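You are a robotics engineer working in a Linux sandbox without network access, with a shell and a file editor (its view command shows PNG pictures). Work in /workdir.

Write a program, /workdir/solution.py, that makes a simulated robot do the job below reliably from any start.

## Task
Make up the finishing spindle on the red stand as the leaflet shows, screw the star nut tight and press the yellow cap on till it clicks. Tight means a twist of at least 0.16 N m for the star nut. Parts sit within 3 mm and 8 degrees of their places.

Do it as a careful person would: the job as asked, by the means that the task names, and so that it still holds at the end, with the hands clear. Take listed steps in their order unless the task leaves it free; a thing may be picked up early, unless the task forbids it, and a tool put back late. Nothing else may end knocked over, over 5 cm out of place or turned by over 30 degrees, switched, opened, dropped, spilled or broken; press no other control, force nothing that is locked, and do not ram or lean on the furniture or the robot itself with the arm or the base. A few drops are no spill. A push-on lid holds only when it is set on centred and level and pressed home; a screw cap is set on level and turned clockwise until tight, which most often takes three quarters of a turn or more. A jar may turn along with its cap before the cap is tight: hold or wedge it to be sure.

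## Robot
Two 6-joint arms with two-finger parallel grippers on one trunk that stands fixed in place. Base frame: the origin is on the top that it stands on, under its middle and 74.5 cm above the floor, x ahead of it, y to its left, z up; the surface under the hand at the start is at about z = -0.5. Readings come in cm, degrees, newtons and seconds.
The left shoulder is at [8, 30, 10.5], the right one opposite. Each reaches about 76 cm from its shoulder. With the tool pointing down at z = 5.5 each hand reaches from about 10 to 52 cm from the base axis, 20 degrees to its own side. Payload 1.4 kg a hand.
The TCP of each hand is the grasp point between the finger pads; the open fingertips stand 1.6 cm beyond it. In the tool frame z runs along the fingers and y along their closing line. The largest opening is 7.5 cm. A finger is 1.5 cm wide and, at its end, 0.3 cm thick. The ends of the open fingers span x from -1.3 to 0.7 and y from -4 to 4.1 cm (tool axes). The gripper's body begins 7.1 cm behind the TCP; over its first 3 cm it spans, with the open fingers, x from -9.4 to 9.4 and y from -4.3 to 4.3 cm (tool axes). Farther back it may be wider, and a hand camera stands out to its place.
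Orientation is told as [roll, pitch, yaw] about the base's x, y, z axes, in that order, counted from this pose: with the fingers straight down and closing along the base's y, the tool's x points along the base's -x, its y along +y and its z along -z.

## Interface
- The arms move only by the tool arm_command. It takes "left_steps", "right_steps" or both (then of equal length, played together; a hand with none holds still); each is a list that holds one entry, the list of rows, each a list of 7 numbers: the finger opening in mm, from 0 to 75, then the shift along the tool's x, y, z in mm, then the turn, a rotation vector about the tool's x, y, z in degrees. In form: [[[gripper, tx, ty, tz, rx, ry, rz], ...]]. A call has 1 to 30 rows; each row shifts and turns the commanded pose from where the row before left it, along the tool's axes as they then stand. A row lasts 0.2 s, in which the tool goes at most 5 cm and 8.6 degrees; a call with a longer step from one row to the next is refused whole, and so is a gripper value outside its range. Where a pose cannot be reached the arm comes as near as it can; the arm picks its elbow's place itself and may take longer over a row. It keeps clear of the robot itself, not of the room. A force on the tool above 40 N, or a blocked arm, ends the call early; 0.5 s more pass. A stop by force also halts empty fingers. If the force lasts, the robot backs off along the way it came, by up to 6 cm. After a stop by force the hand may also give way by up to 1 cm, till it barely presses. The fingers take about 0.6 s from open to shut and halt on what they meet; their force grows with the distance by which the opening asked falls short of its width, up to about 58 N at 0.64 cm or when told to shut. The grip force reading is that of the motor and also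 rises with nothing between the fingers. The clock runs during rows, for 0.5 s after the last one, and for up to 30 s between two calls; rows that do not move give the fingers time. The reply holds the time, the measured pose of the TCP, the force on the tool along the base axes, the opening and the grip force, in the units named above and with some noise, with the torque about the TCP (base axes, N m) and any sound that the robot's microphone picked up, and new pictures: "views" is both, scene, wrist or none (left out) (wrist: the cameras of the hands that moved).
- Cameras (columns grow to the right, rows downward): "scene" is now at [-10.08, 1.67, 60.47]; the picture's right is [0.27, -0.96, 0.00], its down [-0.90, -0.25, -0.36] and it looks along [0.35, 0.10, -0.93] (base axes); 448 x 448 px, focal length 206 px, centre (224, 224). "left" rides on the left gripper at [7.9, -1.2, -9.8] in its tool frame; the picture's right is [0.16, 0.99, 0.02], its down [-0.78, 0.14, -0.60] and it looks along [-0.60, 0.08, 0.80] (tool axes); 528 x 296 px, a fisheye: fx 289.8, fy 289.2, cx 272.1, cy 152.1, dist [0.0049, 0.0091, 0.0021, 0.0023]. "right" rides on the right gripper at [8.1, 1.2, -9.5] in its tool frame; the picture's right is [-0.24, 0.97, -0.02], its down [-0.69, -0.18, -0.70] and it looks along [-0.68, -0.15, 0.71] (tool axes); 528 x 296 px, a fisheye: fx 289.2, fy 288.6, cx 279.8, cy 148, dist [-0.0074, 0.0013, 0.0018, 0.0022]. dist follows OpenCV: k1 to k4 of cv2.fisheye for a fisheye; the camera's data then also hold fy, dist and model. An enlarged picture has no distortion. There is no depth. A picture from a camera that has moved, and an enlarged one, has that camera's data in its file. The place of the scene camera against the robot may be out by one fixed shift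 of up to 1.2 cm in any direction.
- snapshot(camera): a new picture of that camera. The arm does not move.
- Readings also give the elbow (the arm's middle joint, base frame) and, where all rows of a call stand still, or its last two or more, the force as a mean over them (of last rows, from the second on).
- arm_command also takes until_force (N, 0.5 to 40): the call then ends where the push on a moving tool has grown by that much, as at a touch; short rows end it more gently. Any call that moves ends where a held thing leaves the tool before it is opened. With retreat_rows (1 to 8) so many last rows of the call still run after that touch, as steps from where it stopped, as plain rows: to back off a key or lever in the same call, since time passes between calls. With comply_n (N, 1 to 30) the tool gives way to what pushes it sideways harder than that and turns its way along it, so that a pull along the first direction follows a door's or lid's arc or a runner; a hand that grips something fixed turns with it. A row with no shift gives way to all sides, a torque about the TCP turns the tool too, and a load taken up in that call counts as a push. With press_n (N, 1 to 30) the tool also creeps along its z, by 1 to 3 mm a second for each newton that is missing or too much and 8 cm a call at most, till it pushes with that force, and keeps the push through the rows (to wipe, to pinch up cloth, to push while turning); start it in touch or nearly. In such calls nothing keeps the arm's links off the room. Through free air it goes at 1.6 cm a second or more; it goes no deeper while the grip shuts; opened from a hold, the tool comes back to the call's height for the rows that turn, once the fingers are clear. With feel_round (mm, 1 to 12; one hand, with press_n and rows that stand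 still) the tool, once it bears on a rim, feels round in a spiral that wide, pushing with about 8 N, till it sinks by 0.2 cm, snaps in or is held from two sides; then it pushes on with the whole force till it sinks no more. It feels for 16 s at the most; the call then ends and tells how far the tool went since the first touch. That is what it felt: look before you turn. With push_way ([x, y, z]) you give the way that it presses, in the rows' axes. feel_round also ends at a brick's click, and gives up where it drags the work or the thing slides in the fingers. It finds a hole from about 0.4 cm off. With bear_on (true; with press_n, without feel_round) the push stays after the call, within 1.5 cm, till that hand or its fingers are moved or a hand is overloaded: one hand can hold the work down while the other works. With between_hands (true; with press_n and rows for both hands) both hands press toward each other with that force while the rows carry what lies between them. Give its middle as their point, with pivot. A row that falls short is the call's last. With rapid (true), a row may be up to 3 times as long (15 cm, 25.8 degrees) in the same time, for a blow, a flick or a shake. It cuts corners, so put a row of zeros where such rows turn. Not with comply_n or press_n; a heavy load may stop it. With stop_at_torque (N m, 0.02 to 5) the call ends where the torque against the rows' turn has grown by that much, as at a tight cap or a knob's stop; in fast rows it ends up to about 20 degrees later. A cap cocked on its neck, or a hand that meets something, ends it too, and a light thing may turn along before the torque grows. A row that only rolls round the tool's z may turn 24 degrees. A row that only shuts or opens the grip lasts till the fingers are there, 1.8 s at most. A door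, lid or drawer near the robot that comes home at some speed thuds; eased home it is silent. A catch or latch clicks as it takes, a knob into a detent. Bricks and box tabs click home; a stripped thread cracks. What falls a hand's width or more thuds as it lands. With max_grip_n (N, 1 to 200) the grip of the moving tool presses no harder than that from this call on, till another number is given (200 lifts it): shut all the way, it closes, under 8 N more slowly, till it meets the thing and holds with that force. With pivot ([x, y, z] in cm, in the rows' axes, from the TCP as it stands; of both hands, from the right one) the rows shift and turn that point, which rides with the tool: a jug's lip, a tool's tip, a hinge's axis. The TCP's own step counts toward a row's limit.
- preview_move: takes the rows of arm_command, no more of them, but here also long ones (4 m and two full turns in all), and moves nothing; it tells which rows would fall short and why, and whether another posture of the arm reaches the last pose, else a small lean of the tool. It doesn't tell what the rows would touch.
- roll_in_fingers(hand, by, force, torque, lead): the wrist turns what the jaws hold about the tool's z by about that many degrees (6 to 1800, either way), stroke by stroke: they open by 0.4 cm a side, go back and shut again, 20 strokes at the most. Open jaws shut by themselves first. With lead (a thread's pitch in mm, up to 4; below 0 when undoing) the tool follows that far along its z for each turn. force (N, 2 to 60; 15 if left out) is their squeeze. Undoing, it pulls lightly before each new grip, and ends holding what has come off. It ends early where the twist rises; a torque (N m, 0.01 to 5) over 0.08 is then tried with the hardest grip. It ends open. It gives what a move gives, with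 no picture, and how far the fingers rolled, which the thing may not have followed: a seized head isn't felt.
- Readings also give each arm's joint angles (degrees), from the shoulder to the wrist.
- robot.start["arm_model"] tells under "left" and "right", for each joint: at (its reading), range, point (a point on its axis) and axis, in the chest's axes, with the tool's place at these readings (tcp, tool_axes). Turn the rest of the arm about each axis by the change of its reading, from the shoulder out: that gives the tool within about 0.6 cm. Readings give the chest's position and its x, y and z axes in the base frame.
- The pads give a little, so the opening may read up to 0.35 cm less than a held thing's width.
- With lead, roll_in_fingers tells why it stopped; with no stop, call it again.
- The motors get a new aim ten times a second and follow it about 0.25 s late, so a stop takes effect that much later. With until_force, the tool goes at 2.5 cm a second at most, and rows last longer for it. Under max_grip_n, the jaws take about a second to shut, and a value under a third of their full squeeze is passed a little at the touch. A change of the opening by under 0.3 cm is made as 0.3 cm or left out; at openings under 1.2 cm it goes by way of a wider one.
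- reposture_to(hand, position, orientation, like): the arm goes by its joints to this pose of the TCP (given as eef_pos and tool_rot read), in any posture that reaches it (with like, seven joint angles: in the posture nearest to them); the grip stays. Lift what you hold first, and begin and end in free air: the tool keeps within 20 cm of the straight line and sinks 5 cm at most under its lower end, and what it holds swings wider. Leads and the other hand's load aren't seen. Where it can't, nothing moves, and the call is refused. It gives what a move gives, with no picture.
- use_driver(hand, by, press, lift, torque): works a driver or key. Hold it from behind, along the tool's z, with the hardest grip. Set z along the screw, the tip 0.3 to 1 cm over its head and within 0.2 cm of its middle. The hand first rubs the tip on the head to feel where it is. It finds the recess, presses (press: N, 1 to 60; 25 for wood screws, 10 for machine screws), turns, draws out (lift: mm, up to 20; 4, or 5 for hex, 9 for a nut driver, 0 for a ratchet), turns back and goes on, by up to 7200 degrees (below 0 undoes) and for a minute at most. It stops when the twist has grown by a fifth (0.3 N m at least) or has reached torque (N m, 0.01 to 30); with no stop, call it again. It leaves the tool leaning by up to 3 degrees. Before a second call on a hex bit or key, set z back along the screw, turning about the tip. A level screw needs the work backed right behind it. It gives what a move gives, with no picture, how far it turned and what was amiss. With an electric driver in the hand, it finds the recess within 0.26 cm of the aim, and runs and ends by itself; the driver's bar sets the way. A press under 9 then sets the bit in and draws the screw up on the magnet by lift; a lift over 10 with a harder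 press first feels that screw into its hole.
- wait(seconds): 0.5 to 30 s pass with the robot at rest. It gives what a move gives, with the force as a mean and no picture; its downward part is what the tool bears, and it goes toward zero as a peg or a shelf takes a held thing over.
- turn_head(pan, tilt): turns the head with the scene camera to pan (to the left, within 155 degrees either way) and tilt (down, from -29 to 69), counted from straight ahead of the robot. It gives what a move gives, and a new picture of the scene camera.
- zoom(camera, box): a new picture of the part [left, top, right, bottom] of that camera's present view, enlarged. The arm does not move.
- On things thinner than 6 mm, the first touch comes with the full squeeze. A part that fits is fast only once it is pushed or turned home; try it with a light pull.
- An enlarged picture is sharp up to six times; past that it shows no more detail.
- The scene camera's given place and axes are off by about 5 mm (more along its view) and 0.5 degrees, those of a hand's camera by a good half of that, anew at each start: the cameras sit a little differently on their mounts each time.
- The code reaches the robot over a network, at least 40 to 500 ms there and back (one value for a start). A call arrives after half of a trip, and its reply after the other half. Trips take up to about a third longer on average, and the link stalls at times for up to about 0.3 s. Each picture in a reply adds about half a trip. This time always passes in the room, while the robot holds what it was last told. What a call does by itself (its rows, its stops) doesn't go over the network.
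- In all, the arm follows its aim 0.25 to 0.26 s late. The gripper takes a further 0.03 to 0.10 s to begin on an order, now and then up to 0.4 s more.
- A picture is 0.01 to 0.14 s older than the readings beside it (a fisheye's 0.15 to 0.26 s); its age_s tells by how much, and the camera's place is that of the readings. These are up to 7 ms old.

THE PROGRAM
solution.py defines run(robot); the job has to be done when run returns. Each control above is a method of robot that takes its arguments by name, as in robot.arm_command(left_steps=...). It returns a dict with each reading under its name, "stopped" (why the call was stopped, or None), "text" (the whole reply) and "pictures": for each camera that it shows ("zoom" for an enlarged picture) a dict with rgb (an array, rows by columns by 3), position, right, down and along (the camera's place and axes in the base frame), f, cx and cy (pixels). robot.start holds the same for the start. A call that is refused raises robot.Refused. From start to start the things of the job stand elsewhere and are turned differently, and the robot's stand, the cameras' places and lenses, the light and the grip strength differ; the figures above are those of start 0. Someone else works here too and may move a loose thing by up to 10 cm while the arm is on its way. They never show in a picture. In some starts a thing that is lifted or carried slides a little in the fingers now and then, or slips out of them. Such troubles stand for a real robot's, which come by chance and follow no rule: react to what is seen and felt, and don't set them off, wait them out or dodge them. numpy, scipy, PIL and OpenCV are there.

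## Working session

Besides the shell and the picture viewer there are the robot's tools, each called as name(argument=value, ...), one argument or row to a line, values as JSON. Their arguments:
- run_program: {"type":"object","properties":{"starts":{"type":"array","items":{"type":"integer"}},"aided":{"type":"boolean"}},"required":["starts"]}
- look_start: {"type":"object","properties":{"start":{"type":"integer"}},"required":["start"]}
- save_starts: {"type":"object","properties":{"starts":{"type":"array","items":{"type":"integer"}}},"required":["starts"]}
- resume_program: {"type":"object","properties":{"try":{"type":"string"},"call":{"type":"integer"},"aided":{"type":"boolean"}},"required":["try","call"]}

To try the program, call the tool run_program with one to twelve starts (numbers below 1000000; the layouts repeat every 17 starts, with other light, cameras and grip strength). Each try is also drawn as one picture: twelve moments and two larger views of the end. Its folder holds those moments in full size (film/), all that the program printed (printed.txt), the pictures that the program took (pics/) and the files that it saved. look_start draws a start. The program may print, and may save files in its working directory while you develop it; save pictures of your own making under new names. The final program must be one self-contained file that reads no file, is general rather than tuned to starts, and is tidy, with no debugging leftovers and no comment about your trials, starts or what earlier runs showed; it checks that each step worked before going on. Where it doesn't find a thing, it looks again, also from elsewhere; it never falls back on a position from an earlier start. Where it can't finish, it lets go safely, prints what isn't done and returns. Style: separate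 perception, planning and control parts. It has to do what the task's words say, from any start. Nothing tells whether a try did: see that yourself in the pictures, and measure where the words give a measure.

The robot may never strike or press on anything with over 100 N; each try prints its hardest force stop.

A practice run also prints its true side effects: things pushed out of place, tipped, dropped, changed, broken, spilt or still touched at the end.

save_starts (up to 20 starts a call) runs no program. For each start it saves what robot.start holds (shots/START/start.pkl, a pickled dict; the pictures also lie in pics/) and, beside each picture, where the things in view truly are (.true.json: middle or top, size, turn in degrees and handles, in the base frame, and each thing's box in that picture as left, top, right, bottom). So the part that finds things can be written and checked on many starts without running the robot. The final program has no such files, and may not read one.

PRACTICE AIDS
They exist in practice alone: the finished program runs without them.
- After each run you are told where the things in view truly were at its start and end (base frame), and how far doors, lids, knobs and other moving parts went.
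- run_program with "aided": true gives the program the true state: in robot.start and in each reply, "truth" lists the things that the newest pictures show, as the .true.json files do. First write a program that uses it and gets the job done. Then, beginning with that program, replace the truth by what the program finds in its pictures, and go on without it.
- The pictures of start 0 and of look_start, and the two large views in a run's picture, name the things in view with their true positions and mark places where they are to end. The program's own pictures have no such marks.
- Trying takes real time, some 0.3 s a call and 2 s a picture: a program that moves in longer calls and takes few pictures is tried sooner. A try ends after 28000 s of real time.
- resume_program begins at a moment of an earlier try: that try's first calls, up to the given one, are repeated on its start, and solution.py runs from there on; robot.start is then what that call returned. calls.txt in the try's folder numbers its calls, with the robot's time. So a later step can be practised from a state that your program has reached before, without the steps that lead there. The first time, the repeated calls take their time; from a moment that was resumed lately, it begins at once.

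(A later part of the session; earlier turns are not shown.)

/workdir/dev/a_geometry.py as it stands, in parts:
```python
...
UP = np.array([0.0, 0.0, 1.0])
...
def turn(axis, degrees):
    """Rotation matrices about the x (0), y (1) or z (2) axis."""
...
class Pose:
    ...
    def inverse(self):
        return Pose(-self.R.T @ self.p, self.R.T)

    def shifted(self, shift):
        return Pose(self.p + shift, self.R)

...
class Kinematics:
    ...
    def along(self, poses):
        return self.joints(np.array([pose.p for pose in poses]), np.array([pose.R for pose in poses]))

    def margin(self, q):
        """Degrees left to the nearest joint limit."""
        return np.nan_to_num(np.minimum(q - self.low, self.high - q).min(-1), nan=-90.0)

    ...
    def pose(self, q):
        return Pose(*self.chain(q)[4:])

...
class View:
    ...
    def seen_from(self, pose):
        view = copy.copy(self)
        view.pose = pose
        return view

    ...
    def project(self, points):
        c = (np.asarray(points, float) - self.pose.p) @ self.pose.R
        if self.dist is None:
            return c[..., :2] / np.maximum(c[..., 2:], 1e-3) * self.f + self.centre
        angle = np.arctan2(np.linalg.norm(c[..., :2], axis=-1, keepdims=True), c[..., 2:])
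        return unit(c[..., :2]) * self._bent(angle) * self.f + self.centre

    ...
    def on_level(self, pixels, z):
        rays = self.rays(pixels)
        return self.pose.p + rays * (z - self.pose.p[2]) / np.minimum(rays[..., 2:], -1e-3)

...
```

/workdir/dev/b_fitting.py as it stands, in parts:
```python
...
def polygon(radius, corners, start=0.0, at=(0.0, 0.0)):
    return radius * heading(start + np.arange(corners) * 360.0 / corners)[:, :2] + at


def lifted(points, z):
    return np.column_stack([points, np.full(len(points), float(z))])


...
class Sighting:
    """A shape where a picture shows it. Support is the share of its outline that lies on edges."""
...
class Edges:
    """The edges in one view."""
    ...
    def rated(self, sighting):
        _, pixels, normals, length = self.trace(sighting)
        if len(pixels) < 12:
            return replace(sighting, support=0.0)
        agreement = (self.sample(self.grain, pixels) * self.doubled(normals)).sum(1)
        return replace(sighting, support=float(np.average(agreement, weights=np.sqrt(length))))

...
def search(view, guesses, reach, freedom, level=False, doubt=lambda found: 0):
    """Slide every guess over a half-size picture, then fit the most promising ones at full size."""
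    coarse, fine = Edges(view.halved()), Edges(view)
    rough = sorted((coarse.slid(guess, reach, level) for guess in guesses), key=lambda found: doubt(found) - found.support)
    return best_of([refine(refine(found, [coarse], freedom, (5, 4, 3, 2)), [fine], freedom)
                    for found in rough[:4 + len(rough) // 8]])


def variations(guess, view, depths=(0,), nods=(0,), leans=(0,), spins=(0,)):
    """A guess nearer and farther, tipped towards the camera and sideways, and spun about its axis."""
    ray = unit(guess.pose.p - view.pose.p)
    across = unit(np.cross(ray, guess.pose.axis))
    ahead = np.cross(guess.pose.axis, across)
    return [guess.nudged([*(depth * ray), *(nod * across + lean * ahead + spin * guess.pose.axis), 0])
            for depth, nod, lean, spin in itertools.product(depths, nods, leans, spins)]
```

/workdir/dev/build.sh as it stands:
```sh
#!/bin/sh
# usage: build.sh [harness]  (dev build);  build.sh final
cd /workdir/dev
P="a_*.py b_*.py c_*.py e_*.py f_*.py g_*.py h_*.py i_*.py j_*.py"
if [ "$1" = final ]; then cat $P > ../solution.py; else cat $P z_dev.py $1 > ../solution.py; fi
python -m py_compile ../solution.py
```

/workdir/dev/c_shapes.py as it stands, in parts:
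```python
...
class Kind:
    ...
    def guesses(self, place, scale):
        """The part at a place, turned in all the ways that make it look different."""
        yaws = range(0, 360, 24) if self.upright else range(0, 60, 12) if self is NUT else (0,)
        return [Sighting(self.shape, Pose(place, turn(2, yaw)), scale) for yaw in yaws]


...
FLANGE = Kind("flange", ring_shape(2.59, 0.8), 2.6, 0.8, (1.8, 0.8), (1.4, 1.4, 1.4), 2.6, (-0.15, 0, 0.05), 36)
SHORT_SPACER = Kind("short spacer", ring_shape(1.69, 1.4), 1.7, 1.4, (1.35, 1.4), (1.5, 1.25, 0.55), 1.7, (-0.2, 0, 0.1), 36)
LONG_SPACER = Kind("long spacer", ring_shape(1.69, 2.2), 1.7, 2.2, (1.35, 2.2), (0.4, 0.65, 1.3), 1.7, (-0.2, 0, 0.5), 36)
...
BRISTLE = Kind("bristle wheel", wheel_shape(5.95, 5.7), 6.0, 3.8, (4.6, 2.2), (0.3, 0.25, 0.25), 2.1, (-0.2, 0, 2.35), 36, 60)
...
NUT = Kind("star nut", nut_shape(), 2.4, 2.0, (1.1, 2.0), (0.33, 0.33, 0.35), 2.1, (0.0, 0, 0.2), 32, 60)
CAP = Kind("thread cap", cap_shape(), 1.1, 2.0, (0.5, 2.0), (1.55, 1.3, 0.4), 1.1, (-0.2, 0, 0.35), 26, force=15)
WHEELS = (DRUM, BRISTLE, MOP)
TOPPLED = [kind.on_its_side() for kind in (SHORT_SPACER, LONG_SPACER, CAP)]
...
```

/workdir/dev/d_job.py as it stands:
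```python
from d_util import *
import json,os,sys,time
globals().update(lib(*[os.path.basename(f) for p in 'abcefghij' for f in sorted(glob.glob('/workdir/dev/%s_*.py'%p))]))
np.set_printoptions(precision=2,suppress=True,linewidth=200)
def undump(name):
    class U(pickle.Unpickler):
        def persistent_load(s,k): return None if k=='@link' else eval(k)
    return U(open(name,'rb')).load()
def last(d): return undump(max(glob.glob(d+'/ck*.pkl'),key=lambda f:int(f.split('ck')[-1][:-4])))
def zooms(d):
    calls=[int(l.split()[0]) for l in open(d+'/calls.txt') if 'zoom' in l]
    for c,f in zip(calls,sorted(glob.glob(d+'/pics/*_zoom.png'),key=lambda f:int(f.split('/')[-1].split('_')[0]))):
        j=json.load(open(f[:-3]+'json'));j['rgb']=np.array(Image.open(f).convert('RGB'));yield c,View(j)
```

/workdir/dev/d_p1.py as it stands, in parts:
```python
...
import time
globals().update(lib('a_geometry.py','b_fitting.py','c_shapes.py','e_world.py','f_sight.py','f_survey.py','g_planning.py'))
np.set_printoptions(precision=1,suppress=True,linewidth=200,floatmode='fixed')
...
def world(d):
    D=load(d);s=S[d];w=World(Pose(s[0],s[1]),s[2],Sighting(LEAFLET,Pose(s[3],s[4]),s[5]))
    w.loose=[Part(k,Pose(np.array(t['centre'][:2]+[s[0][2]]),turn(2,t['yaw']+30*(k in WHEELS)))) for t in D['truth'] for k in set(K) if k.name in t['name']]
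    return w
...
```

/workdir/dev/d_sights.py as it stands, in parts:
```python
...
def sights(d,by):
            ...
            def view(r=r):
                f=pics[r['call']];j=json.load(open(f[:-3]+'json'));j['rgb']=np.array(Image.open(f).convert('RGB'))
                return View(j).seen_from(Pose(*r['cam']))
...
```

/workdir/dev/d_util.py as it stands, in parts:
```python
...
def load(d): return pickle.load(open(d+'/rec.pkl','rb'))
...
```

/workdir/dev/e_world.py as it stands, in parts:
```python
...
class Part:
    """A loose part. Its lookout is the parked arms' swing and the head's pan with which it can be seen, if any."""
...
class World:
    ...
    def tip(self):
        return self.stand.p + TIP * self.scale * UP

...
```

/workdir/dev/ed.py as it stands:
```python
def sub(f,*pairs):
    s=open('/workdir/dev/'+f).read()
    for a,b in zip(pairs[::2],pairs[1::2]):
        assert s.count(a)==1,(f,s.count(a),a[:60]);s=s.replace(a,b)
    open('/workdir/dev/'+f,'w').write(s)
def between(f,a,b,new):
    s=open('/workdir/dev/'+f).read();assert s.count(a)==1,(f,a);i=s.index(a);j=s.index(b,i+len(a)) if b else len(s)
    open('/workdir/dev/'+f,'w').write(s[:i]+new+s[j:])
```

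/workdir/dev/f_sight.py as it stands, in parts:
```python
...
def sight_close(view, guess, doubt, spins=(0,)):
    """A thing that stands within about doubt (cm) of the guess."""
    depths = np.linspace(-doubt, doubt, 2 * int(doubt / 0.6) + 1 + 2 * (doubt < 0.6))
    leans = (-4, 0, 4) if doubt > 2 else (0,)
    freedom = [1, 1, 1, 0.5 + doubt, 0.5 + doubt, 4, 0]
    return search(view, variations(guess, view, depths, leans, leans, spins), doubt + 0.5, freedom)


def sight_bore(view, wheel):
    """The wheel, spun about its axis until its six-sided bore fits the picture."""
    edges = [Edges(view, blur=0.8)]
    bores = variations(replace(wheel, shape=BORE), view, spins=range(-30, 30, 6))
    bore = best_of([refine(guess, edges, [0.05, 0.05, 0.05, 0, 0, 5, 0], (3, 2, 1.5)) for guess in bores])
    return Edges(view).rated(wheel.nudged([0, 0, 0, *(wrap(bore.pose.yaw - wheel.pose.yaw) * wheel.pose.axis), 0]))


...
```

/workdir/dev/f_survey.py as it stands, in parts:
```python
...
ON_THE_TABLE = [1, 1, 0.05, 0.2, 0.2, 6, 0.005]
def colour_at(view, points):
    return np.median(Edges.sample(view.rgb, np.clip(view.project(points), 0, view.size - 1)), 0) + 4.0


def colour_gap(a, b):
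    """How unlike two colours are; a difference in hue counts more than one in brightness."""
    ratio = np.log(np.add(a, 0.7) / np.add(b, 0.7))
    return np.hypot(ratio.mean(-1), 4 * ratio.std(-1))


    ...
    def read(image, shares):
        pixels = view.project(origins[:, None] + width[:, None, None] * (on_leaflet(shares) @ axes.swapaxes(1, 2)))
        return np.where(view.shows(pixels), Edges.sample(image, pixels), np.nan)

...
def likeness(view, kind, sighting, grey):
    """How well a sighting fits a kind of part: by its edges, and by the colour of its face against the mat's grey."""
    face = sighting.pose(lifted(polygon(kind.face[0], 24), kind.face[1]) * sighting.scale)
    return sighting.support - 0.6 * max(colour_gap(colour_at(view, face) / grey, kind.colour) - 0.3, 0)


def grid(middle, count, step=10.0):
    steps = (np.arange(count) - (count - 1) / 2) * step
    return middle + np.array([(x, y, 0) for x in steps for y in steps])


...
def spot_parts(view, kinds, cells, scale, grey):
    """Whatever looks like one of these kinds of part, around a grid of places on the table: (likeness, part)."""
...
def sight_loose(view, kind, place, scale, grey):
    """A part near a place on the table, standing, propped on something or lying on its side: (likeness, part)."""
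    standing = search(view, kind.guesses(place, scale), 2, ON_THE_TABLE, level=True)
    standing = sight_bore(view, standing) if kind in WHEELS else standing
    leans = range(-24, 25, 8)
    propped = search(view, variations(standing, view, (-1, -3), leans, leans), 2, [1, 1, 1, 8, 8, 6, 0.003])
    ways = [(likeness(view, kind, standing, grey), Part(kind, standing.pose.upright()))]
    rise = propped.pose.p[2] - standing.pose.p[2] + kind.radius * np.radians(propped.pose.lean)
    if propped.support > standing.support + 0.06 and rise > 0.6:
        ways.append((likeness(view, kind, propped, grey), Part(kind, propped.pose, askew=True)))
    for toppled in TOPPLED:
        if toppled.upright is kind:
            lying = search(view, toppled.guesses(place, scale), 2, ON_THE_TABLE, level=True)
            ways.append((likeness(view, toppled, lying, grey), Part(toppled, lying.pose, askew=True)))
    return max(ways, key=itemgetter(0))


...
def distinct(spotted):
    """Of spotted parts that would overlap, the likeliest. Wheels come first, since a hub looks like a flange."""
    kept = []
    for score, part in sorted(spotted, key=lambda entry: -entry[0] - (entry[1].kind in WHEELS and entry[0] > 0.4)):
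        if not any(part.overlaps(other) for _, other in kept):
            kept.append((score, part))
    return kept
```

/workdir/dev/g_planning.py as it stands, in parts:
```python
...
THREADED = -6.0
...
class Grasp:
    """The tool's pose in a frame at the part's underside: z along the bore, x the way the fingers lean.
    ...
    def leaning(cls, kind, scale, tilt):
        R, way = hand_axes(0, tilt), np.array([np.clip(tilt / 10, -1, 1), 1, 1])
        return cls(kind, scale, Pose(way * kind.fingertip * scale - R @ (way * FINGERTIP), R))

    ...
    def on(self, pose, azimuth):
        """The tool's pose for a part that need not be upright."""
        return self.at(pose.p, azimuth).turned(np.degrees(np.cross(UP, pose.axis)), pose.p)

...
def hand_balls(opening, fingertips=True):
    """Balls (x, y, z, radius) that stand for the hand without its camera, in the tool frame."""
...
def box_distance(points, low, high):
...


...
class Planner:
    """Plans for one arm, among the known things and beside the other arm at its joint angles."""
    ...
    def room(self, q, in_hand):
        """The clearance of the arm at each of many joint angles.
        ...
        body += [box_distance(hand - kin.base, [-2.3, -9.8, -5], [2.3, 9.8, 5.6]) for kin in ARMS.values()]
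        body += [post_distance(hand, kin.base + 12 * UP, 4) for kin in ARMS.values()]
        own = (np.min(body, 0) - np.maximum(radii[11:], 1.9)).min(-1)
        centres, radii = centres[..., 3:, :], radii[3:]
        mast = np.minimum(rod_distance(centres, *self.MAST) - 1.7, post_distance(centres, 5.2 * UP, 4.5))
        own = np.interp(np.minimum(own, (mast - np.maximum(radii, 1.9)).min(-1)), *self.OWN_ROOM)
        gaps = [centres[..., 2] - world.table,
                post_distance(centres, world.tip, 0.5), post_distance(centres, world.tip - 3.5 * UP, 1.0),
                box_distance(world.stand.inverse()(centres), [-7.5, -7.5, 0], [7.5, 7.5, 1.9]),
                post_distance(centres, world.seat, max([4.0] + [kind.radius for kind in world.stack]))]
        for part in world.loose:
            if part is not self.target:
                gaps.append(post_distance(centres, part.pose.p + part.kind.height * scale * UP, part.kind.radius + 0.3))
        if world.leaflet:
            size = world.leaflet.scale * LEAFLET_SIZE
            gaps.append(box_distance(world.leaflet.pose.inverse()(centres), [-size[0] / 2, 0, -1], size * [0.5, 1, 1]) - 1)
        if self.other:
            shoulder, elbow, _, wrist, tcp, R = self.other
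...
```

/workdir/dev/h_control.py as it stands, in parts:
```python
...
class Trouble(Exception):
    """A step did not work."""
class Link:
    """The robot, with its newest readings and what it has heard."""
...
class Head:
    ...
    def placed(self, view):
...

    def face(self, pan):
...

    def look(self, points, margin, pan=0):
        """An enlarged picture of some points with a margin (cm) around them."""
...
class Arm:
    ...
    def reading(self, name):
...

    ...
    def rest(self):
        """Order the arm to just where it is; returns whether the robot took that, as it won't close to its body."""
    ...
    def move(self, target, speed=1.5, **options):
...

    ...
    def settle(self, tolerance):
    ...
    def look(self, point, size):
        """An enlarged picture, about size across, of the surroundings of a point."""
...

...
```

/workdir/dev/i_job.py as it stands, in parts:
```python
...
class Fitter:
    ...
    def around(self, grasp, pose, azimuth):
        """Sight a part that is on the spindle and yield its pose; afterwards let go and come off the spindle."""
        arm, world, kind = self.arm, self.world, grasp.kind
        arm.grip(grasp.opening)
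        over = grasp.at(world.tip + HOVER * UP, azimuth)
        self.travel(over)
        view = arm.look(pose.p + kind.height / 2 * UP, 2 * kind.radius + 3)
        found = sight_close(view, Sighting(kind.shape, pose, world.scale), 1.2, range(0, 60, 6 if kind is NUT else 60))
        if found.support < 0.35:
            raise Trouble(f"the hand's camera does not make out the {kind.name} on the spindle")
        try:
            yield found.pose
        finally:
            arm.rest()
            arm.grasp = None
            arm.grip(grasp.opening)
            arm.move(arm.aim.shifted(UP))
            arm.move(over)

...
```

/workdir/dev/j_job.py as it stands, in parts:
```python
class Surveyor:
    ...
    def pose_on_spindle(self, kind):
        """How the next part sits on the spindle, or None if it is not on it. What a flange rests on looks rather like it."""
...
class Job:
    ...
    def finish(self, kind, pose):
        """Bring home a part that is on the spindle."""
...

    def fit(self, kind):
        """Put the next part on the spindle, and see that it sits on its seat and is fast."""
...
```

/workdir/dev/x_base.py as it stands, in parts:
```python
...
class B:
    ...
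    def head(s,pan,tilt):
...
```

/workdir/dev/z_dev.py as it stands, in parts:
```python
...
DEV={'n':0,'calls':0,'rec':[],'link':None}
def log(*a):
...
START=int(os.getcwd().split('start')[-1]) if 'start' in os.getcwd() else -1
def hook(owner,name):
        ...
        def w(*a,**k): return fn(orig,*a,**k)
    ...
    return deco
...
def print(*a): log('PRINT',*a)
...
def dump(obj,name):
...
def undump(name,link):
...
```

View /workdir/pics/m.png

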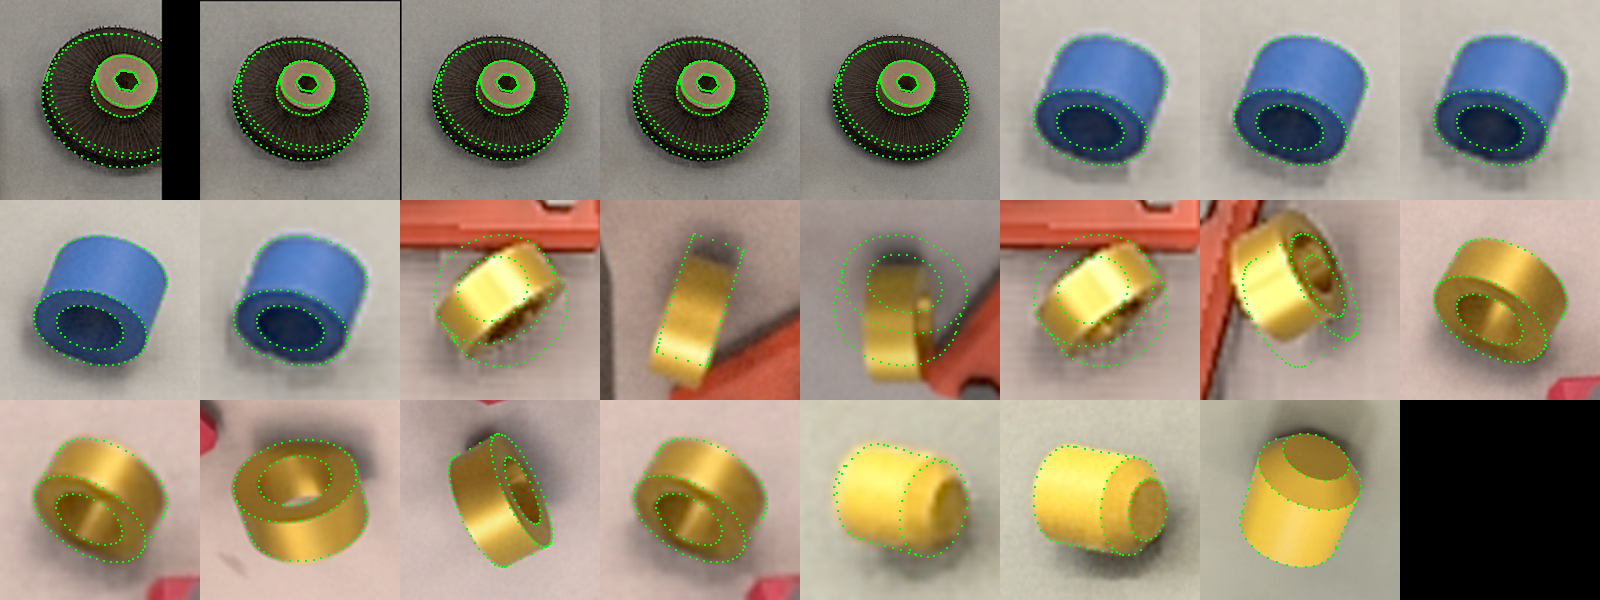

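```bash
cd /workdir/dev; cat > d_t8.py <<'E'
from d_job import *
for d,cs,at,k in [('../runs/038_start307',(300,305,308),(30,-20.8),BRISTLE)]:
    j=last(d);w=j.world;s=j.surveyor;at=np.array([*at,w.table])
    for c,v in zooms(d):
        if c in cs:
            v=s.head.placed(v);st=search(v,k.guesses(at,w.scale),2,ON_THE_TABLE,level=True);st=sight_bore(v,st);leans=range(-24,25,8)
            p=search(v,variations(st,v,(-1,-3),leans,leans),2,[1,1,1,8,8,6,.003]);print(c,st.support,st.pose.p,p.support,p.pose.p,p.pose.lean,w.scale)
E
python d_t8.py; grep -n "bristle" ../runs/038_start307/log.txt | head -5; grep "    cal" ../runs/038_start307/log.txt | tail -1
```

```text
300 0.551789316493415 [ 30.25 -20.86  -0.1 ] 0.7561572608365554 [ 30.79 -21.09  -0.68] 6.436202736514758 0.9749281682202227
305 0.40843356263235275 [ 30.12 -20.81  -0.11] 0.6378337633057656 [ 30.61 -20.98  -0.39] 6.305871910458501 0.9749281682202227
11:   close_up bristle wheel [ 25.27 -49.75  -0.49] yaw 17 like 0.59
273:===== bristle wheel t490
277:   close_up bristle wheel [ 26.3  -49.4   -0.11] yaw 17 like 0.58
302:   on_spindle bristle wheel None
309:   close_up bristle wheel [ 30.14 -20.81  -0.13] yaw 0 like 0.41
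    cal [26.   -4.3  -0.15 -4.84] 0.975 [ 1.44 -0.73  0.7  -1.61  2.37  2.44  0.9  -0.5  -0.21]
```

```bash
cd /workdir/dev; cat > /tmp/e.py <<'E'
import sys;sys.path.insert(0,'/workdir/dev')
from ed import *
sub('f_survey.py','''    rise = propped.pose.p[2] - standing.pose.p[2] + kind.radius * np.radians(propped.pose.lean)
    if propped.support > standing.support + 0.06 and rise > 0.6:
        ways.append((likeness(view, kind, propped, grey), Part(kind, propped.pose, askew=True)))
''','''    rise = max(propped.pose.p[2] - place[2], kind.radius * np.sin(np.radians(propped.pose.lean)))
    if propped.support > standing.support + 0.06 and rise > 0.35:
        pose = Pose(view.on_level(view.project(propped.pose.p), place[2] + rise), propped.pose.R)
        ways.append((likeness(view, kind, propped, grey), Part(kind, pose, askew=True)))
''')
E
python /tmp/e.py; cat > d_t9.py <<'E'
from d_job import *
import re
from collections import defaultdict
KN={k.name:k for k in (FLANGE,SHORT_SPACER,LONG_SPACER,NUT,CAP)+WHEELS};st=defaultdict(list);hs=[]
for d in sys.argv[1:]:
    j=last(d);w=j.world;s=j.surveyor;L=open(d+'/log.txt').read()
    names={int(c):KN[n] for c,n in re.findall(r'sight \d+ #(\d+) .*\n +close_up ([a-z ]+) \[',L)}
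    recs={}
    for r in pickle.load(open(d+'/sights.pkl','rb')): recs.setdefault(r['call'],r)
    for c,v in zooms(d):
        if c in names:
            r=recs[c];k=names[c];v=v.seen_from(Pose(*r['cam']));sc,p=sight_loose(v,k,r['guess'][0],r['scale'],s.grey)
            if r['sup']>.5: st[k.name].append(sc-0)
            if p.askew and sc>.45 or (r['sup']>.52)!=(sc>.52): print(d[8:],c,k.name,'%.2f -> %.2f'%(r['sup'],sc),'T'*bool(p.kind.upright),p.askew,'%.0f'%p.pose.lean)
        elif c not in recs and v.pose.p[2]<50:
            at=v.on_level(v.centre,w.table);grey=colour_at(v,grid(at,15,2))
            for sc,p in distinct(spot_parts(v,list(KN.values()),grid(at,5,6),w.scale,grey)):
                sup=Edges(v).rated(Sighting(p.kind.shape,p.pose,w.scale)).support
                if sup>.5: hs.append('%s%s %.2f/%.2f'%(p.kind.name[:3],'T'*p.askew,sup,sc))
for k,v in st.items(): print(k,len(v),np.sort(v)[:4])
print(*hs,sep=', ')
E
(python d_t9.py ../runs/037_start1* > /tmp/a.txt & python d_t9.py ../runs/037_start2* > /tmp/b.txt; wait); cat /tmp/a.txt /tmp/b.txt
```

```text
scouring drum 11 [0.85 0.85 0.86 0.86]
bristle wheel 11 [0.6  0.61 0.65 0.66]
calico mop 10 [0.54 0.55 0.68 0.72]
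short spacer 10 [0.85 0.88 0.88 0.88]
long spacer 10 [0.87 0.87 0.9  0.9 ]
flange 26 [0.82 0.83 0.84 0.85]
thread cap 10 [0.57 0.69 0.79 0.8 ]
star nut 10 [0.71 0.71 0.74 0.74]
shoT 0.56/0.39
scouring drum 15 [0.85 0.85 0.86 0.86]
bristle wheel 16 [0.58 0.58 0.59 0.59]
calico mop 14 [0.65 0.65 0.7  0.71]
flange 38 [0.8  0.8  0.85 0.85]
long spacer 13 [0.82 0.82 0.9  0.9 ]
short spacer 14 [0.68 0.88 0.88 0.9 ]
star nut 13 [0.73 0.73 0.73 0.74]
thread cap 14 [0.55 0.58 0.82 0.82]
```

```bash
cd /workdir/dev; cat > d_t10.py <<'E'
from d_job import *
import re
KN={k.name:k for k in (FLANGE,SHORT_SPACER,LONG_SPACER,NUT,CAP)+WHEELS};out=[]
for d in sys.argv[2:]:
    try: j=last(d);w=j.world;s=j.surveyor;L=open(d+'/log.txt').read();R=pickle.load(open(d+'/sights.pkl','rb'))
    except Exception: continue
    names={int(c):KN[n] for c,n in re.findall(r'sight \d+ #(\d+) .*\n +close_up ([a-z ]+) \[',L)}
    recs={}
    for r in R: recs.setdefault(r['call'],r)
    k=None;nh=0
    for c,v in zooms(d):
        if c in names and c in recs:
            r=recs[c];k=names[c];v=v.seen_from(Pose(*r['cam']));f=Sighting(k.shape,Pose(*r['found']),r['scale'],r['sup'])
            if r['sup']>.5: out.append((d,'head',k.name,r['sup'],colour_at(v,f.pose(lifted(polygon(k.face[0],24),k.face[1])*f.scale)),s.grey))
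        elif c not in recs and v.pose.p[2]<50 and nh<8:
            nh+=1;at=v.on_level(v.centre,w.table);grey=colour_at(v,grid(at,15,2))
            for sc,p in distinct(spot_parts(v,list(KN.values()),grid(at,5,6),w.scale,grey)):
                f=Edges(v).rated(Sighting(p.kind.shape,p.pose,w.scale));k=p.kind
                if f.support>.52 and not p.askew: out.append((d,'hand',k.name,f.support,colour_at(v,f.pose(lifted(polygon(k.face[0],24),k.face[1])*f.scale)),grey))
pickle.dump(out,open(sys.argv[1],'wb'))
E
(python d_t10.py /tmp/a.pkl ../runs/03[3-6]_* & python d_t10.py /tmp/b.pkl ../runs/03[78]_* ; wait); cat > d_t11.py <<'E'
from d_job import *
KN={k.name:k for k in (FLANGE,SHORT_SPACER,LONG_SPACER,NUT,CAP)+WHEELS}
out=pickle.load(open('/tmp/a.pkl','rb'))+pickle.load(open('/tmp/b.pkl','rb'))
for cam in ('head','hand'):
  for n,k in KN.items():
    o=list({x[0]:x for x in out if x[1]==cam and x[2]==n}.values())
    if not o: continue
    g=np.array([colour_gap(x[4]/x[5],k.colour) for x in o]);i=g.argsort()[::-1]
    print(cam,n,len(o),k.colour,np.median([x[4]/x[5] for x in o],0),'sup',np.sort([x[3] for x in o])[:2],'gap',g[i[:5]],np.median(g).round(2),o[i[0]][4],o[i[0]][5])
E
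python d_t11.py
```

```text
head flange 37 (1.4, 1.4, 1.4) [1.35 1.41 1.39] sup [0.76 0.78] gap [0.26 0.25 0.23 0.21 0.2 ] 0.09 [258.  247.  240.5] [143.  134.5 118.5]
head short spacer 37 (1.5, 1.25, 0.55) [1.47 1.27 0.53] sup [0.87 0.87] gap [0.68 0.67 0.66 0.51 0.43] 0.19 [231.  188.5  32.5] [127.  126.5 113. ]
head long spacer 37 (0.4, 0.65, 1.3) [0.39 0.63 1.26] sup [0.51 0.85] gap [0.57 0.45 0.33 0.26 0.21] 0.13 [29. 47. 81.] [185.5 176.  163.5]
head star nut 37 (0.33, 0.33, 0.35) [0.33 0.32 0.35] sup [0.71 0.71] gap [0.14 0.13 0.12 0.12 0.11] 0.05 [54. 51. 54.] [121. 109. 106.]
head thread cap 37 (1.55, 1.3, 0.4) [1.49 1.21 0.34] sup [0.61 0.8 ] gap [0.78 0.78 0.72 0.63 0.55] 0.24 [224. 170.  14.] [114. 108.  96.]
head scouring drum 37 (1.6, 1.6, 1.7) [1.49 1.53 1.62] sup [0.85 0.85] gap [0.27 0.27 0.26 0.24 0.23] 0.13 [259. 259. 259.] [159.  152.  121.5]
head bristle wheel 37 (0.3, 0.25, 0.25) [0.31 0.27 0.24] sup [0.58 0.59] gap [0.1  0.1  0.1  0.09 0.09] 0.06 [36. 30. 24.] [104.5 105.  101. ]
head calico mop 37 (1.5, 1.5, 1.35) [1.49 1.48 1.35] sup [0.53 0.55] gap [0.35 0.19 0.18 0.17 0.17] 0.1 [259. 259. 259.] [192.  169.  156.5]
hand flange 1 (1.4, 1.4, 1.4) [0.82 0.9  0.93] sup [0.53] gap [0.31] 0.31 [174.5 165.5 162. ] [213. 184. 174.]
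hand long spacer 1 (0.4, 0.65, 1.3) [0.37 0.52 1.19] sup [0.65] gap [0.14] 0.14 [ 54.5  80.5 173. ] [147. 155. 145.]
hand star nut 3 (0.33, 0.33, 0.35) [0.3  0.31 0.34] sup [0.56 0.59] gap [0.33 0.12 0.04] 0.12 [62. 56. 53.] [103. 137. 122.]
hand thread cap 2 (1.55, 1.3, 0.4) [1.4  1.22 0.29] sup [0.66 0.74] gap [0.55 0.31] 0.43 [250.5 193.5  18. ] [164. 143. 135.]
hand bristle wheel 1 (0.3, 0.25, 0.25) [0.49 0.29 0.28] sup [0.67] gap [0.27] 0.27 [50. 40. 34.] [103. 137. 122.]
hand calico mop 2 (1.5, 1.5, 1.35) [1.53 1.38 1.25] sup [0.52 0.58] gap [0.17 0.13] 0.15 [207.  185.5 159. ] [121. 122. 118.]
```

```bash
cd /workdir/dev; cat > /tmp/e.py <<'E'
import sys;sys.path.insert(0,'/workdir/dev')
from ed import *
sub('f_survey.py','''    return sighting.support - 0.6 * max(colour_gap(colour_at(view, face) / grey, kind.colour) - 0.3, 0)
''','''    gap = min(colour_gap(colour_at(view, face) / grey, np.power(kind.colour, contrast)) for contrast in (1, 1.5))
    return sighting.support - 0.6 * max(gap - 0.3, 0)
''')
E
python /tmp/e.py
for s in 301 303 305 307 309 311; do echo $s $(ls ../runs/038_start$s | grep ck) ; grep -n -A7 "NOTE DROP" ../runs/038_start$s/log.txt | tail -8 | cut -c1-70 | grep "#\|on_sp"; done
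cat > x9.py <<'E'
import glob
@hook(Fitter,'set_down')
def _(o,s,p): log('   set_down',s.arm.grasp.kind.name,p);o(s,p)
@hook(Fitter,'look_down_on')
def _(o,s,p): log('   hand scan',p);return o(s,p)
def run(robot):
    link=Link(robot);DEV['link']=link
    try:
        j=undump(max(glob.glob('/workdir/runs/038_start%d/ck*.pkl'%START),key=lambda f:int(f.split('ck')[-1][:-4])),link);w=j.world
        j.surveyor.head.pan=None;w.last_place=None
        for f in j.fitters: f.arm.rest();f.arm.opening=f.arm.reading('grip_width')
        Job.ATTEMPTS=3
        for k in j.order[len(w.stack):][:2 if START==309 else 1]: j.fit(k)
        print('is made up')
    except Exception: log(traceback.format_exc())
E
./build.sh x9.py
```

```text
301 ck175.pkl ck241.pkl ck305.pkl ck370.pkl ck70.pkl ck701.pkl
419-  l grip #392 t574 [34.12  4.55 31.38] miss [ 0.02 -0.   -0.02] g 
420-  l swing #394 t579 [31.46 34.41 35.58] miss [-0.53 -0.17  0.3 ] g
422-   on_spindle long spacer None
424-  l swing #399 t585 [25.17 12.1  18.88] miss [-0.07  0.09 -0.29] g
303 ck137.pkl ck203.pkl ck520.pkl ck70.pkl
251-  l grip #226 t386 [ 24.39 -10.55  25.86] miss [ 0.02  0.01 -0.  ]
252-  l swing #228 t393 [31.54 34.38 35.68] miss [-0.45 -0.21  0.4 ] g
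254-   on_spindle short spacer None
256-  r swing #234 t407 [13.63 -3.58 13.26] miss [ 0.01 -0.23 -0.09] g
305 ck192.pkl ck70.pkl
103-  r grip #95 t119 [28.58 -9.57 28.94] miss [ 0.03 -0.03 -0.  ] g 6
104-  r swing #97 t124 [ 31.38 -34.24  36.05] miss [-0.62  0.34  0.77]
106-   on_spindle flange None
107-    sight 40 #99 off [-0.01 -0.    0.01] lean [-0.05 -0.04] yaw 0.
108-    sight 41 #99 off [ 1.52 -0.24 -2.48] lean [-0.38 -0.34] yaw 0.
307 ck100.pkl ck174.pkl ck265.pkl ck579.pkl ck71.pkl
299-  r grip #288 t529 [ 24.85 -16.05  23.44] miss [ 0.02 -0.03  0.  ]
300-  r swing #290 t535 [ 31.7  -34.86  35.92] miss [-0.29 -0.28  0.64
302-   on_spindle bristle wheel None
304-  r swing #295 t545 [ 28.3  -48.43  13.14] miss [ 0.08 -0.46  0.02
309 ck137.pkl ck202.pkl ck268.pkl ck332.pkl ck408.pkl ck482.pkl ck664.pkl ck70.pkl
696-  l grip #654 t1014 [34.64 25.11 17.08] miss [ 0.06 -0.    0.03] g
697-  l swing #656 t1018 [31.79 34.44 35.54] miss [-0.2  -0.15  0.26] 
698-    sight 195 #658 off [-0.21 -0.02  0.  ] lean [0.   0.02] yaw 0.
699-    sight 196 #658 off [ 1.52  0.75 -0.88] lean [-29.47  -0.45] ya
311 ck151.pkl ck217.pkl ck528.pkl ck70.pkl
267-  l grip #240 t336 [27.56 -4.53 27.46] miss [ 0.03  0.01 -0.01] g 
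268-  l swing #242 t342 [31.35 34.99 35.71] miss [-0.64  0.41  0.43] g
270-   on_spindle short spacer None
272-  l swing #247 t348 [28.49 11.85 19.39] miss [ 0.02 -0.15  0.25] g
```

resume_program(
  try="038_start301",
  call=394,
)

```text
start 301: the program ran to its end; ended at 670 s after 65 calls; force stops 0; side effects: none; picture: runs/040_start301/film.png
truly, at the start (base frame, cm): spindle flange middle [19.5, -19.1, -0.1], turned 173.0 degrees; scouring drum middle [39.0, -23.0, 1.2], turned -128.0 degrees; short spacer middle [24.8, 10.0, 0.1], turned -64.0 degrees; bristle wheel middle [37.1, 47.1, 1.2], turned 11.0 degrees; long spacer middle [36.1, 3.1, 0.5], turned 84.0 degrees; calico mop middle [43.7, -41.3, 1.2], turned -78.0 degrees; spindle flange middle [26.0, -32.7, -0.1], turned -100.0 degrees; star nut middle [14.7, 21.8, 0.4], turned -40.0 degrees; thread cap middle [31.4, 8.0, 0.4], turned 105.0 degrees; spindle leaflet middle [57.5, -10.1, 11.8], turned -84.0 degrees; burnishing wax tin middle [62.6, -47.7, 2.7], turned -48.0 degrees; sandal footbed middle [33.5, 72.4, 2.6], turned 2.0 degrees
truly, at the end (base frame, cm): spindle flange middle [23.1, -15.5, -0.1], turned 168.0 degrees; scouring drum middle [26.0, -4.1, 4.8], turned -88.0 degrees; bristle wheel middle [26.1, -4.1, 9.6], turned -89.0 degrees; long spacer middle [26.0, -4.1, 12.3], turned -83.0 degrees; calico mop middle [43.7, -41.3, 1.2], turned -78.0 degrees; star nut middle [14.7, 21.8, 0.4], turned -40.0 degrees; thread cap middle [31.4, 8.0, 0.4], turned 105.0 degrees; spindle leaflet middle [57.5, -10.1, 11.8], turned -84.0 degrees
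```

resume_program(
  try="038_start303",
  call=228,
)

```text
start 303: the program ran to its end; ended at 408 s after 15 calls; force stops 0; side effects: none; picture: runs/041_start303/film.png
truly, at the start (base frame, cm): spindle flange middle [21.7, 9.5, 0.2], turned -131.0 degrees; scouring drum middle [19.3, -24.8, 1.6], turned -97.0 degrees; short spacer middle [15.1, -4.5, 0.5], turned -149.0 degrees; bristle wheel middle [35.0, 40.1, 1.6], turned -24.0 degrees; long spacer middle [38.9, 4.4, 0.9], turned 116.0 degrees; calico mop middle [26.3, -57.1, 1.6], turned -132.0 degrees; spindle flange middle [35.8, -25.2, 0.2], turned 112.0 degrees; star nut middle [34.6, 24.1, 0.8], turned 128.0 degrees; thread cap middle [12.5, -14.6, 0.8], turned 131.0 degrees; spindle leaflet middle [54.3, -5.2, 13.0], turned -101.0 degrees; burnishing wax tin middle [63.5, -55.0, 3.1], turned -149.0 degrees; sandal footbed middle [36.6, 65.6, 2.8], turned -1.0 degrees
truly, at the end (base frame, cm): spindle flange middle [24.5, -0.3, 0.2], turned -135.0 degrees; scouring drum middle [25.1, -11.0, 5.1], turned -91.0 degrees; short spacer middle [17.1, -13.7, 1.3], turned 122.0 degrees; bristle wheel middle [35.0, 40.1, 1.6], turned -24.0 degrees; long spacer middle [38.9, 4.4, 0.9], turned 116.0 degrees; calico mop middle [26.3, -57.1, 1.6], turned -132.0 degrees; star nut middle [34.6, 24.1, 0.8], turned 128.0 degrees; thread cap middle [12.5, -14.6, 0.8], turned 131.0 degrees
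```

resume_program(
  try="038_start305",
  call=139,
)

```text
start 305: the program ran to its end; ended at 275 s after 69 calls; force stops 0; side effects: none; picture: runs/042_start305/film.png
truly, at the start (base frame, cm): spindle flange middle [39.6, 0.8, -0.6], turned 58.0 degrees; scouring drum middle [26.2, -45.8, 0.8], turned -46.0 degrees; short spacer middle [37.7, -18.4, -0.3], turned -103.0 degrees; bristle wheel middle [33.5, 29.6, 0.8], turned 63.0 degrees; long spacer middle [18.1, -43.0, 0.0], turned 107.0 degrees; calico mop middle [21.1, -64.8, 0.8], turned -82.0 degrees; spindle flange middle [28.6, -5.8, -0.6], turned -130.0 degrees; star nut middle [45.1, 5.5, -0.1], turned 101.0 degrees; thread cap middle [20.7, 2.9, -0.1], turned -178.0 degrees; spindle leaflet middle [58.9, -20.4, 12.0], turned -83.0 degrees; sandal footbed middle [40.0, 51.8, 1.8], turned 21.0 degrees; jute platform middle [36.2, 62.0, 0.9], turned 21.0 degrees; parts board middle [37.3, 62.4, 0.7], turned -69.0 degrees
truly, at the end (base frame, cm): spindle flange middle [27.7, -19.5, 2.9], turned -49.0 degrees; scouring drum middle [26.2, -45.8, 0.8], turned -46.0 degrees; short spacer middle [39.3, -17.6, -0.3], turned -30.0 degrees; bristle wheel middle [33.5, 29.6, 0.8], turned 63.0 degrees; long spacer middle [18.1, -43.0, 0.0], turned 107.0 degrees; calico mop middle [21.1, -64.8, 0.8], turned -82.0 degrees; spindle flange middle [27.6, -19.5, 2.2], turned -174.0 degrees; star nut middle [45.1, 5.5, -0.1], turned 101.0 degrees; thread cap middle [20.7, 2.9, -0.1], turned -178.0 degrees; sandal footbed middle [40.0, 51.8, 1.8], turned 21.0 degrees; spindle leaflet middle [58.9, -20.4, 12.0], turned -83.0 degrees; jute platform middle [36.2, 62.0, 0.9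], turned 21.0 degrees
```

```bash
cd /workdir; python ls.py runs/04[0-2]_*; ./sl runs/040_start301 'set_down' 12 12;  ./sl runs/042_start305 'on spindle' 3 12; ./sl runs/041_start303 'close_up' 3 5
```

```text
#301 |lon581 toppled NONE mvR7 set_down R2 h0.3 DONE
#303 |sho395 toppled NONE [the short spacer is out of reach.] hNone toppled NONE [the short spacer is out of reach.] hNone toppled NONE [the short spacer is out of reach.] hNone
#305 |fla183 R13 p2 (45 thud) h1.2 [the hand's camera does not make out the flange on the spindle.] h1.2 [the hand's camera does not make out the flange on the spindle.] h1.2
 best_pick True
 best_pick False 7.38 right [ 33.54 -24.99 -0.01] tilt 42.0 az 334.24
 r grip #12 t587 [ 31.08 -34.06 36.07] miss [0. 0. 0.] g 4.94
 r swing #15 t592 [ 33. -24.93 7.62] miss [-0.07 -0.16 0.01] g 4.94
 sight 4 #16 off [ 0.24 0.49 -0.2 ] lean [-1.42 -3.73] yaw 155.2 (1.0) sup 0.82
 r move #17 t594 [ 33.22 -24.16 4.28] miss [0.1 0.23 0.03] g 4.94
 sight 5 #18 off [0.03 0.03 0.12] lean [-1.6 -3.65] yaw 155.1 (-0.1) sup 0.71
 r move #19 t596 [ 33.12 -24.34 2.93] miss [-0.02 0.02 -0.23] g 4.94
 r settle #19 t596 [ 33.12 -24.34 2.93] miss [-0.02 0.02 -0.23] g 4.94
 r move #20 t598 [ 33.14 -24.36 2.41] miss [-0. -0. 0.05] g 4.94
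 r grip #21 t599 [ 33.09 -24.41 2.25] miss [-0.05 -0.05 -0.11] g 3.02
 r move #22 t601 [ 33.02 -24.41 5.3 ] miss [-0.12 -0.05 -0.06] g 3.02
 set_down long spacer [ 38. -17. -0.01]
 r swing #25 t609 [ 38.4 -17.71 7.71] miss [ 0.16 -0.11 0.38] g 3.02
 r move #26 t612 [ 38.2 -17.66 2.27] miss [-0.04 -0.06 -0.06] g 3.02
 r grip #27 t613 [ 38.09 -17.66 2.21] miss [-0.15 -0.05 -0.13] g 4.94
 r move #28 t615 [ 38.16 -17.62 6.98] miss [-0.08 -0.01 -0.35] g 4.94
 r swing #30 t622 [ 31.64 -34.51 35.45] miss [-0.36 0.07 0.18] g 4.94
 sight 6 #31 off [ 0.39 -0.95 -0. ] lean [-0.04 -0.02] yaw -0.0 (-0.0) sup 0.91
 sight 7 #31 off [ 1.76 -0.66 -2.29] lean [-0.38 -0.09] yaw -0.2 (4.1) sup 0.91
 sight 8 #31 off [-0.06 -0.78 0. ] lean [ 0.07 -0.03] yaw -21.3 (170.7) sup 0.48
 close_up long spacer [ 38.39 -17.95 -0.01] yaw 60 like 0.91
 best_pick True 2.5 right [ 38.39 -17.95 -0.01] tilt 38.0 az 20.41
 r grip #33 t624 [ 31.66 -34.55 35.47] miss [-0.34 0.03 0.2 ] g 4.94
 r swing #36 t629 [ 35.63 -19.2 8.49] miss [ 0.27 -0.12 -0.04] g 4.94
 r move #51 t239 [ 25.84 -21.33 16.02] miss [ 0.05 -0.01 0.08] g 6.61
 r move #52 t242 [ 25.95 -21.23 24.25] miss [ 0.01 -0.11 -0.05] g 6.61
 r swing #54 t246 [ 31.63 -34.53 36.23] miss [-0.37 0.05 0.95] g 6.61
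 sight 13 on spindle [-0.2 0.16 1.24] lean [-0.25 -0.23] sup 0.58 like 0.58
 on_spindle flange 1.2
 l grip #56 t248 [31.65 34.21 34.83] miss [ 0.01 -0.01 -0.02] g 6.61
 l swing #58 t254 [ 26.07 -19.05 24.65] miss [-0.16 -0.1 0.59] g 6.61
 sight 14 #59 off [-0.34 0.59 0.99] lean [-0.25 -0.23] yaw 0.0 (0.0) sup 0.00
PRINT Setback: the hand's camera does not make out the flange on the spindle.
 l swing #61 t261 [32.06 34.46 35.3 ] miss [ 0.07 -0.12 0.02] g 6.61
 sight 15 on spindle [-0.2 0.16 1.24] lean [-0.29 -0.25] sup 0.58 like 0.58
 on_spindle flange 1.2
 l grip #63 t262 [32.06 34.46 35.3 ] miss [ 0.07 -0.12 0.02] g 6.61
 l swing #65 t268 [ 25.55 -18.96 23.69] miss [-0.68 -0.01 -0.38] g 6.61
 sight 16 #66 off [-0.36 0.61 0.97] lean [-0.29 -0.25] yaw -0.0 (0.0) sup 0.00
PRINT Setback: the hand's camera does not make out the flange on the spindle.
 sight 1 #10 off [ 0.16 0.11 -0. ] lean [-0.01 -0.01] yaw 0.0 (0.0) sup 0.44
 sight 2 #10 off [ 0.41 -0.38 0.13] lean [-20.18 10.77] yaw 2.6 (5.7) sup 0.49
 sight 3 #10 off [-0. 0.02 0.01] lean [0.03 0.02] yaw 32.3 (-135.7) sup 0.69
 close_up short spacer [ 17.63 -13.72 0.08] yaw 32 like 0.69 PROPPED [0. 0. 1.]
NOTE toppled
 best_pick True
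 best_pick False
PRINT Setback: the short spacer is out of reach.
 sight 4 on spindle [-0.12 -0.5 -0.55] lean [-3.38 -2.2 ] sup 0.34 like 0.10
```

```bash
cd /workdir/dev; cat > d_t12.py <<'E'
from d_job import *
j=last('../runs/038_start303');w=j.world
p=Part(TOPPLED[0],Pose(np.array([17.63,-13.72,.08]),turn(2,32)));print(w.stand.p,w.stand.yaw,w.scale,[(x.kind.name,x.pose.p) for x in w.loose if np.linalg.norm(x.pose.p-p.pose.p)<15])
for f in j.fitters:
    pl=Planner(w,f.arm.hand)
    for about in (0,180):
      o=[]
      for t in (-26,-18,-10,2,10,18,26,34,42):
        g=Grasp.leaning(p.kind,w.scale,t);q=pl.kin.along([g.on(p.pose,32+about).shifted(z*UP) for z in (0,3,6.5)])
        o.append('%d: %.1f/%.0f'%(t,pl.room(q,hand_balls(g.opening,False)).min(),pl.kin.margin(q).min()))
      print(f.arm.hand,about,*o,sep='  ')
E
python d_t12.py
```

```text
[ 25.51 -11.04   0.08] -1.6520797156733806 0.9238838002229084 [('thread cap', array([ 13.07, -14.65,   0.07]))]
left  0  -26: -3.7/17  -18: -2.9/15  -10: -2.7/11  2: -1.7/5  10: -1.0/-0  18: -0.5/-7  26: 0.4/-16  34: -9.0/-90  42: -9.0/-90
left  180  -26: -9.0/-90  -18: -9.0/-90  -10: 0.5/-9  2: 0.5/0  10: -0.1/5  18: -0.2/9  26: -0.3/13  34: -2.0/16  42: -3.1/18
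right  0  -26: -3.7/2  -18: -2.9/8  -10: -2.7/13  2: -1.7/21  10: -1.0/27  18: -0.5/32  26: 0.4/26  34: 0.1/20  42: -1.0/14
right  180  -26: -0.3/-18  -18: 0.2/-24  -10: -1.7/-29  2: -1.7/-34  10: -0.6/-38  18: -0.2/-41  26: -0.5/-45  34: -2.0/-48  42: -3.1/-50
```

```bash
cd /workdir/dev; cat > /tmp/e.py <<'E'
import sys;sys.path.insert(0,'/workdir/dev')
from ed import *
sub('g_planning.py','box_distance(world.stand.inverse()(centres), [-7.5, -7.5, 0], [7.5, 7.5, 1.9]),','box_distance(world.stand.inverse()(centres) / scale, [-6.6, -6.6, 0], [6.6, 6.6, 1.8]) * scale,',
'max([4.0] + [kind.radius for kind in world.stack]))]','max([4.0] + [kind.radius for kind in world.stack]) * scale)]')
sub('i_job.py','''        view = arm.look(pose.p + kind.height / 2 * UP, 2 * kind.radius + 3)
        found = sight_close(view, Sighting(kind.shape, pose, world.scale), 1.2, range(0, 60, 6 if kind is NUT else 60))
        if found.support < 0.35:
            raise Trouble(f"the hand's camera does not make out the {kind.name} on the spindle")
        try:
''','''        try:
            if pose.p[2] < world.tip[2] + THREADED:
                arm.settle(0.3)
                arm.move(grasp.at(pose.p + 4 * UP, azimuth))
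            view = arm.look(pose.p + kind.height / 2 * UP, 2 * kind.radius + 3)
            found = sight_close(view, Sighting(kind.shape, pose, world.scale), 1.2, range(0, 60, 6 if kind is NUT else 60))
            if found.support < 0.35:
                raise Trouble(f"the hand's camera does not make out the {kind.name} on the spindle")
''')
sub('x9.py',"        Job.ATTEMPTS=3\n","""        Job.ATTEMPTS=3
        if START==305:
            j.finish(FLANGE,j.surveyor.pose_on_spindle(FLANGE));j.surveyor.pose_on_spindle(FLANGE);return
""")
E
python /tmp/e.py; python d_t12.py | sed -n 4p; ./build.sh x9.py
```

```text
right  0  -26: -3.3/2  -18: -2.8/8  -10: -2.7/13  2: -1.7/21  10: -1.0/27  18: -0.3/32  26: 0.7/26  34: 0.1/20  42: -1.0/14
```

resume_program(
  try="038_start303",
  call=228,
)

```text
start 303: the program ran to its end; ended at 524 s after 71 calls; force stops 0; side effects: none; picture: runs/043_start303/film.png
truly, at the start (base frame, cm): spindle flange middle [21.7, 9.5, 0.2], turned -131.0 degrees; scouring drum middle [19.3, -24.8, 1.6], turned -97.0 degrees; short spacer middle [15.1, -4.5, 0.5], turned -149.0 degrees; bristle wheel middle [35.0, 40.1, 1.6], turned -24.0 degrees; long spacer middle [38.9, 4.4, 0.9], turned 116.0 degrees; calico mop middle [26.3, -57.1, 1.6], turned -132.0 degrees; spindle flange middle [35.8, -25.2, 0.2], turned 112.0 degrees; star nut middle [34.6, 24.1, 0.8], turned 128.0 degrees; thread cap middle [12.5, -14.6, 0.8], turned 131.0 degrees; spindle leaflet middle [54.3, -5.2, 13.0], turned -101.0 degrees; burnishing wax tin middle [63.5, -55.0, 3.1], turned -149.0 degrees; sandal footbed middle [36.6, 65.6, 2.8], turned -1.0 degrees
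truly, at the end (base frame, cm): spindle flange middle [24.5, -0.3, 0.2], turned -135.0 degrees; scouring drum middle [25.1, -11.0, 5.1], turned -91.0 degrees; short spacer middle [25.1, -11.0, 7.5], turned 82.0 degrees; bristle wheel middle [35.0, 40.1, 1.6], turned -24.0 degrees; long spacer middle [38.9, 4.4, 0.9], turned 116.0 degrees; calico mop middle [26.3, -57.1, 1.6], turned -132.0 degrees; star nut middle [34.6, 24.1, 0.8], turned 128.0 degrees; thread cap middle [12.5, -14.6, 0.8], turned 131.0 degrees
```

resume_program(
  try="038_start305",
  call=139,
)

```text
start 305: the program ran to its end; ended at 224 s after 27 calls; force stops 0; side effects: none; picture: runs/044_start305/film.png
truly, at the start (base frame, cm): spindle flange middle [39.6, 0.8, -0.6], turned 58.0 degrees; scouring drum middle [26.2, -45.8, 0.8], turned -46.0 degrees; short spacer middle [37.7, -18.4, -0.3], turned -103.0 degrees; bristle wheel middle [33.5, 29.6, 0.8], turned 63.0 degrees; long spacer middle [18.1, -43.0, 0.0], turned 107.0 degrees; calico mop middle [21.1, -64.8, 0.8], turned -82.0 degrees; spindle flange middle [28.6, -5.8, -0.6], turned -130.0 degrees; star nut middle [45.1, 5.5, -0.1], turned 101.0 degrees; thread cap middle [20.7, 2.9, -0.1], turned -178.0 degrees; spindle leaflet middle [58.9, -20.4, 12.0], turned -83.0 degrees; sandal footbed middle [40.0, 51.8, 1.8], turned 21.0 degrees; jute platform middle [36.2, 62.0, 0.9], turned 21.0 degrees; parts board middle [37.3, 62.4, 0.7], turned -69.0 degrees
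truly, at the end (base frame, cm): spindle flange middle [44.3, -18.7, -0.6], turned -81.0 degrees; scouring drum middle [26.2, -45.8, 0.8], turned -46.0 degrees; short spacer middle [39.3, -17.6, -0.3], turned -30.0 degrees; bristle wheel middle [33.5, 29.6, 0.8], turned 63.0 degrees; long spacer middle [18.1, -43.0, 0.0], turned 107.0 degrees; calico mop middle [21.1, -64.8, 0.8], turned -82.0 degrees; spindle flange middle [27.6, -19.6, 2.2], turned 178.0 degrees; star nut middle [45.1, 5.5, -0.1], turned 101.0 degrees; thread cap middle [20.7, 2.9, -0.1], turned -178.0 degrees; sandal footbed middle [40.0, 51.8, 1.8], turned 21.0 degrees; spindle leaflet middle [58.9, -20.4, 12.0], turned -83.0 degrees; jute platform middle [36.2, 62.0, 0.9], turned 21.0 degrees
```

resume_program(
  try="038_start309",
  call=656,
)

```text
start 309: the program ran to its end; ended at 1831 s after 420 calls; force stops 0; side effects: spindle mop was dropped, not set down; spindle flange1 was dropped, not set down; picture: runs/045_start309/film.png
truly, at the start (base frame, cm): spindle flange middle [14.4, 11.5, -0.3], turned -82.0 degrees; scouring drum middle [14.7, -7.6, 1.1], turned -62.0 degrees; short spacer middle [37.2, 21.5, -0.1], turned -72.0 degrees; bristle wheel middle [14.1, 54.7, 1.1], turned -75.0 degrees; long spacer middle [25.3, 27.2, 0.3], turned -38.0 degrees; calico mop middle [29.7, -31.8, 1.1], turned -121.0 degrees; spindle flange middle [31.2, -8.8, -0.3], turned -137.0 degrees; star nut middle [32.8, -0.8, 0.2], turned 54.0 degrees; thread cap middle [31.5, 38.3, 0.2], turned 164.0 degrees; spindle leaflet middle [58.4, 19.2, 12.5], turned -93.0 degrees; burnishing wax tin middle [55.2, -39.5, 2.2], turned -132.0 degrees; oddments tray middle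 [13.5, -62.0, 0.4], turned -129.0 degrees
truly, at the end (base frame, cm):
```

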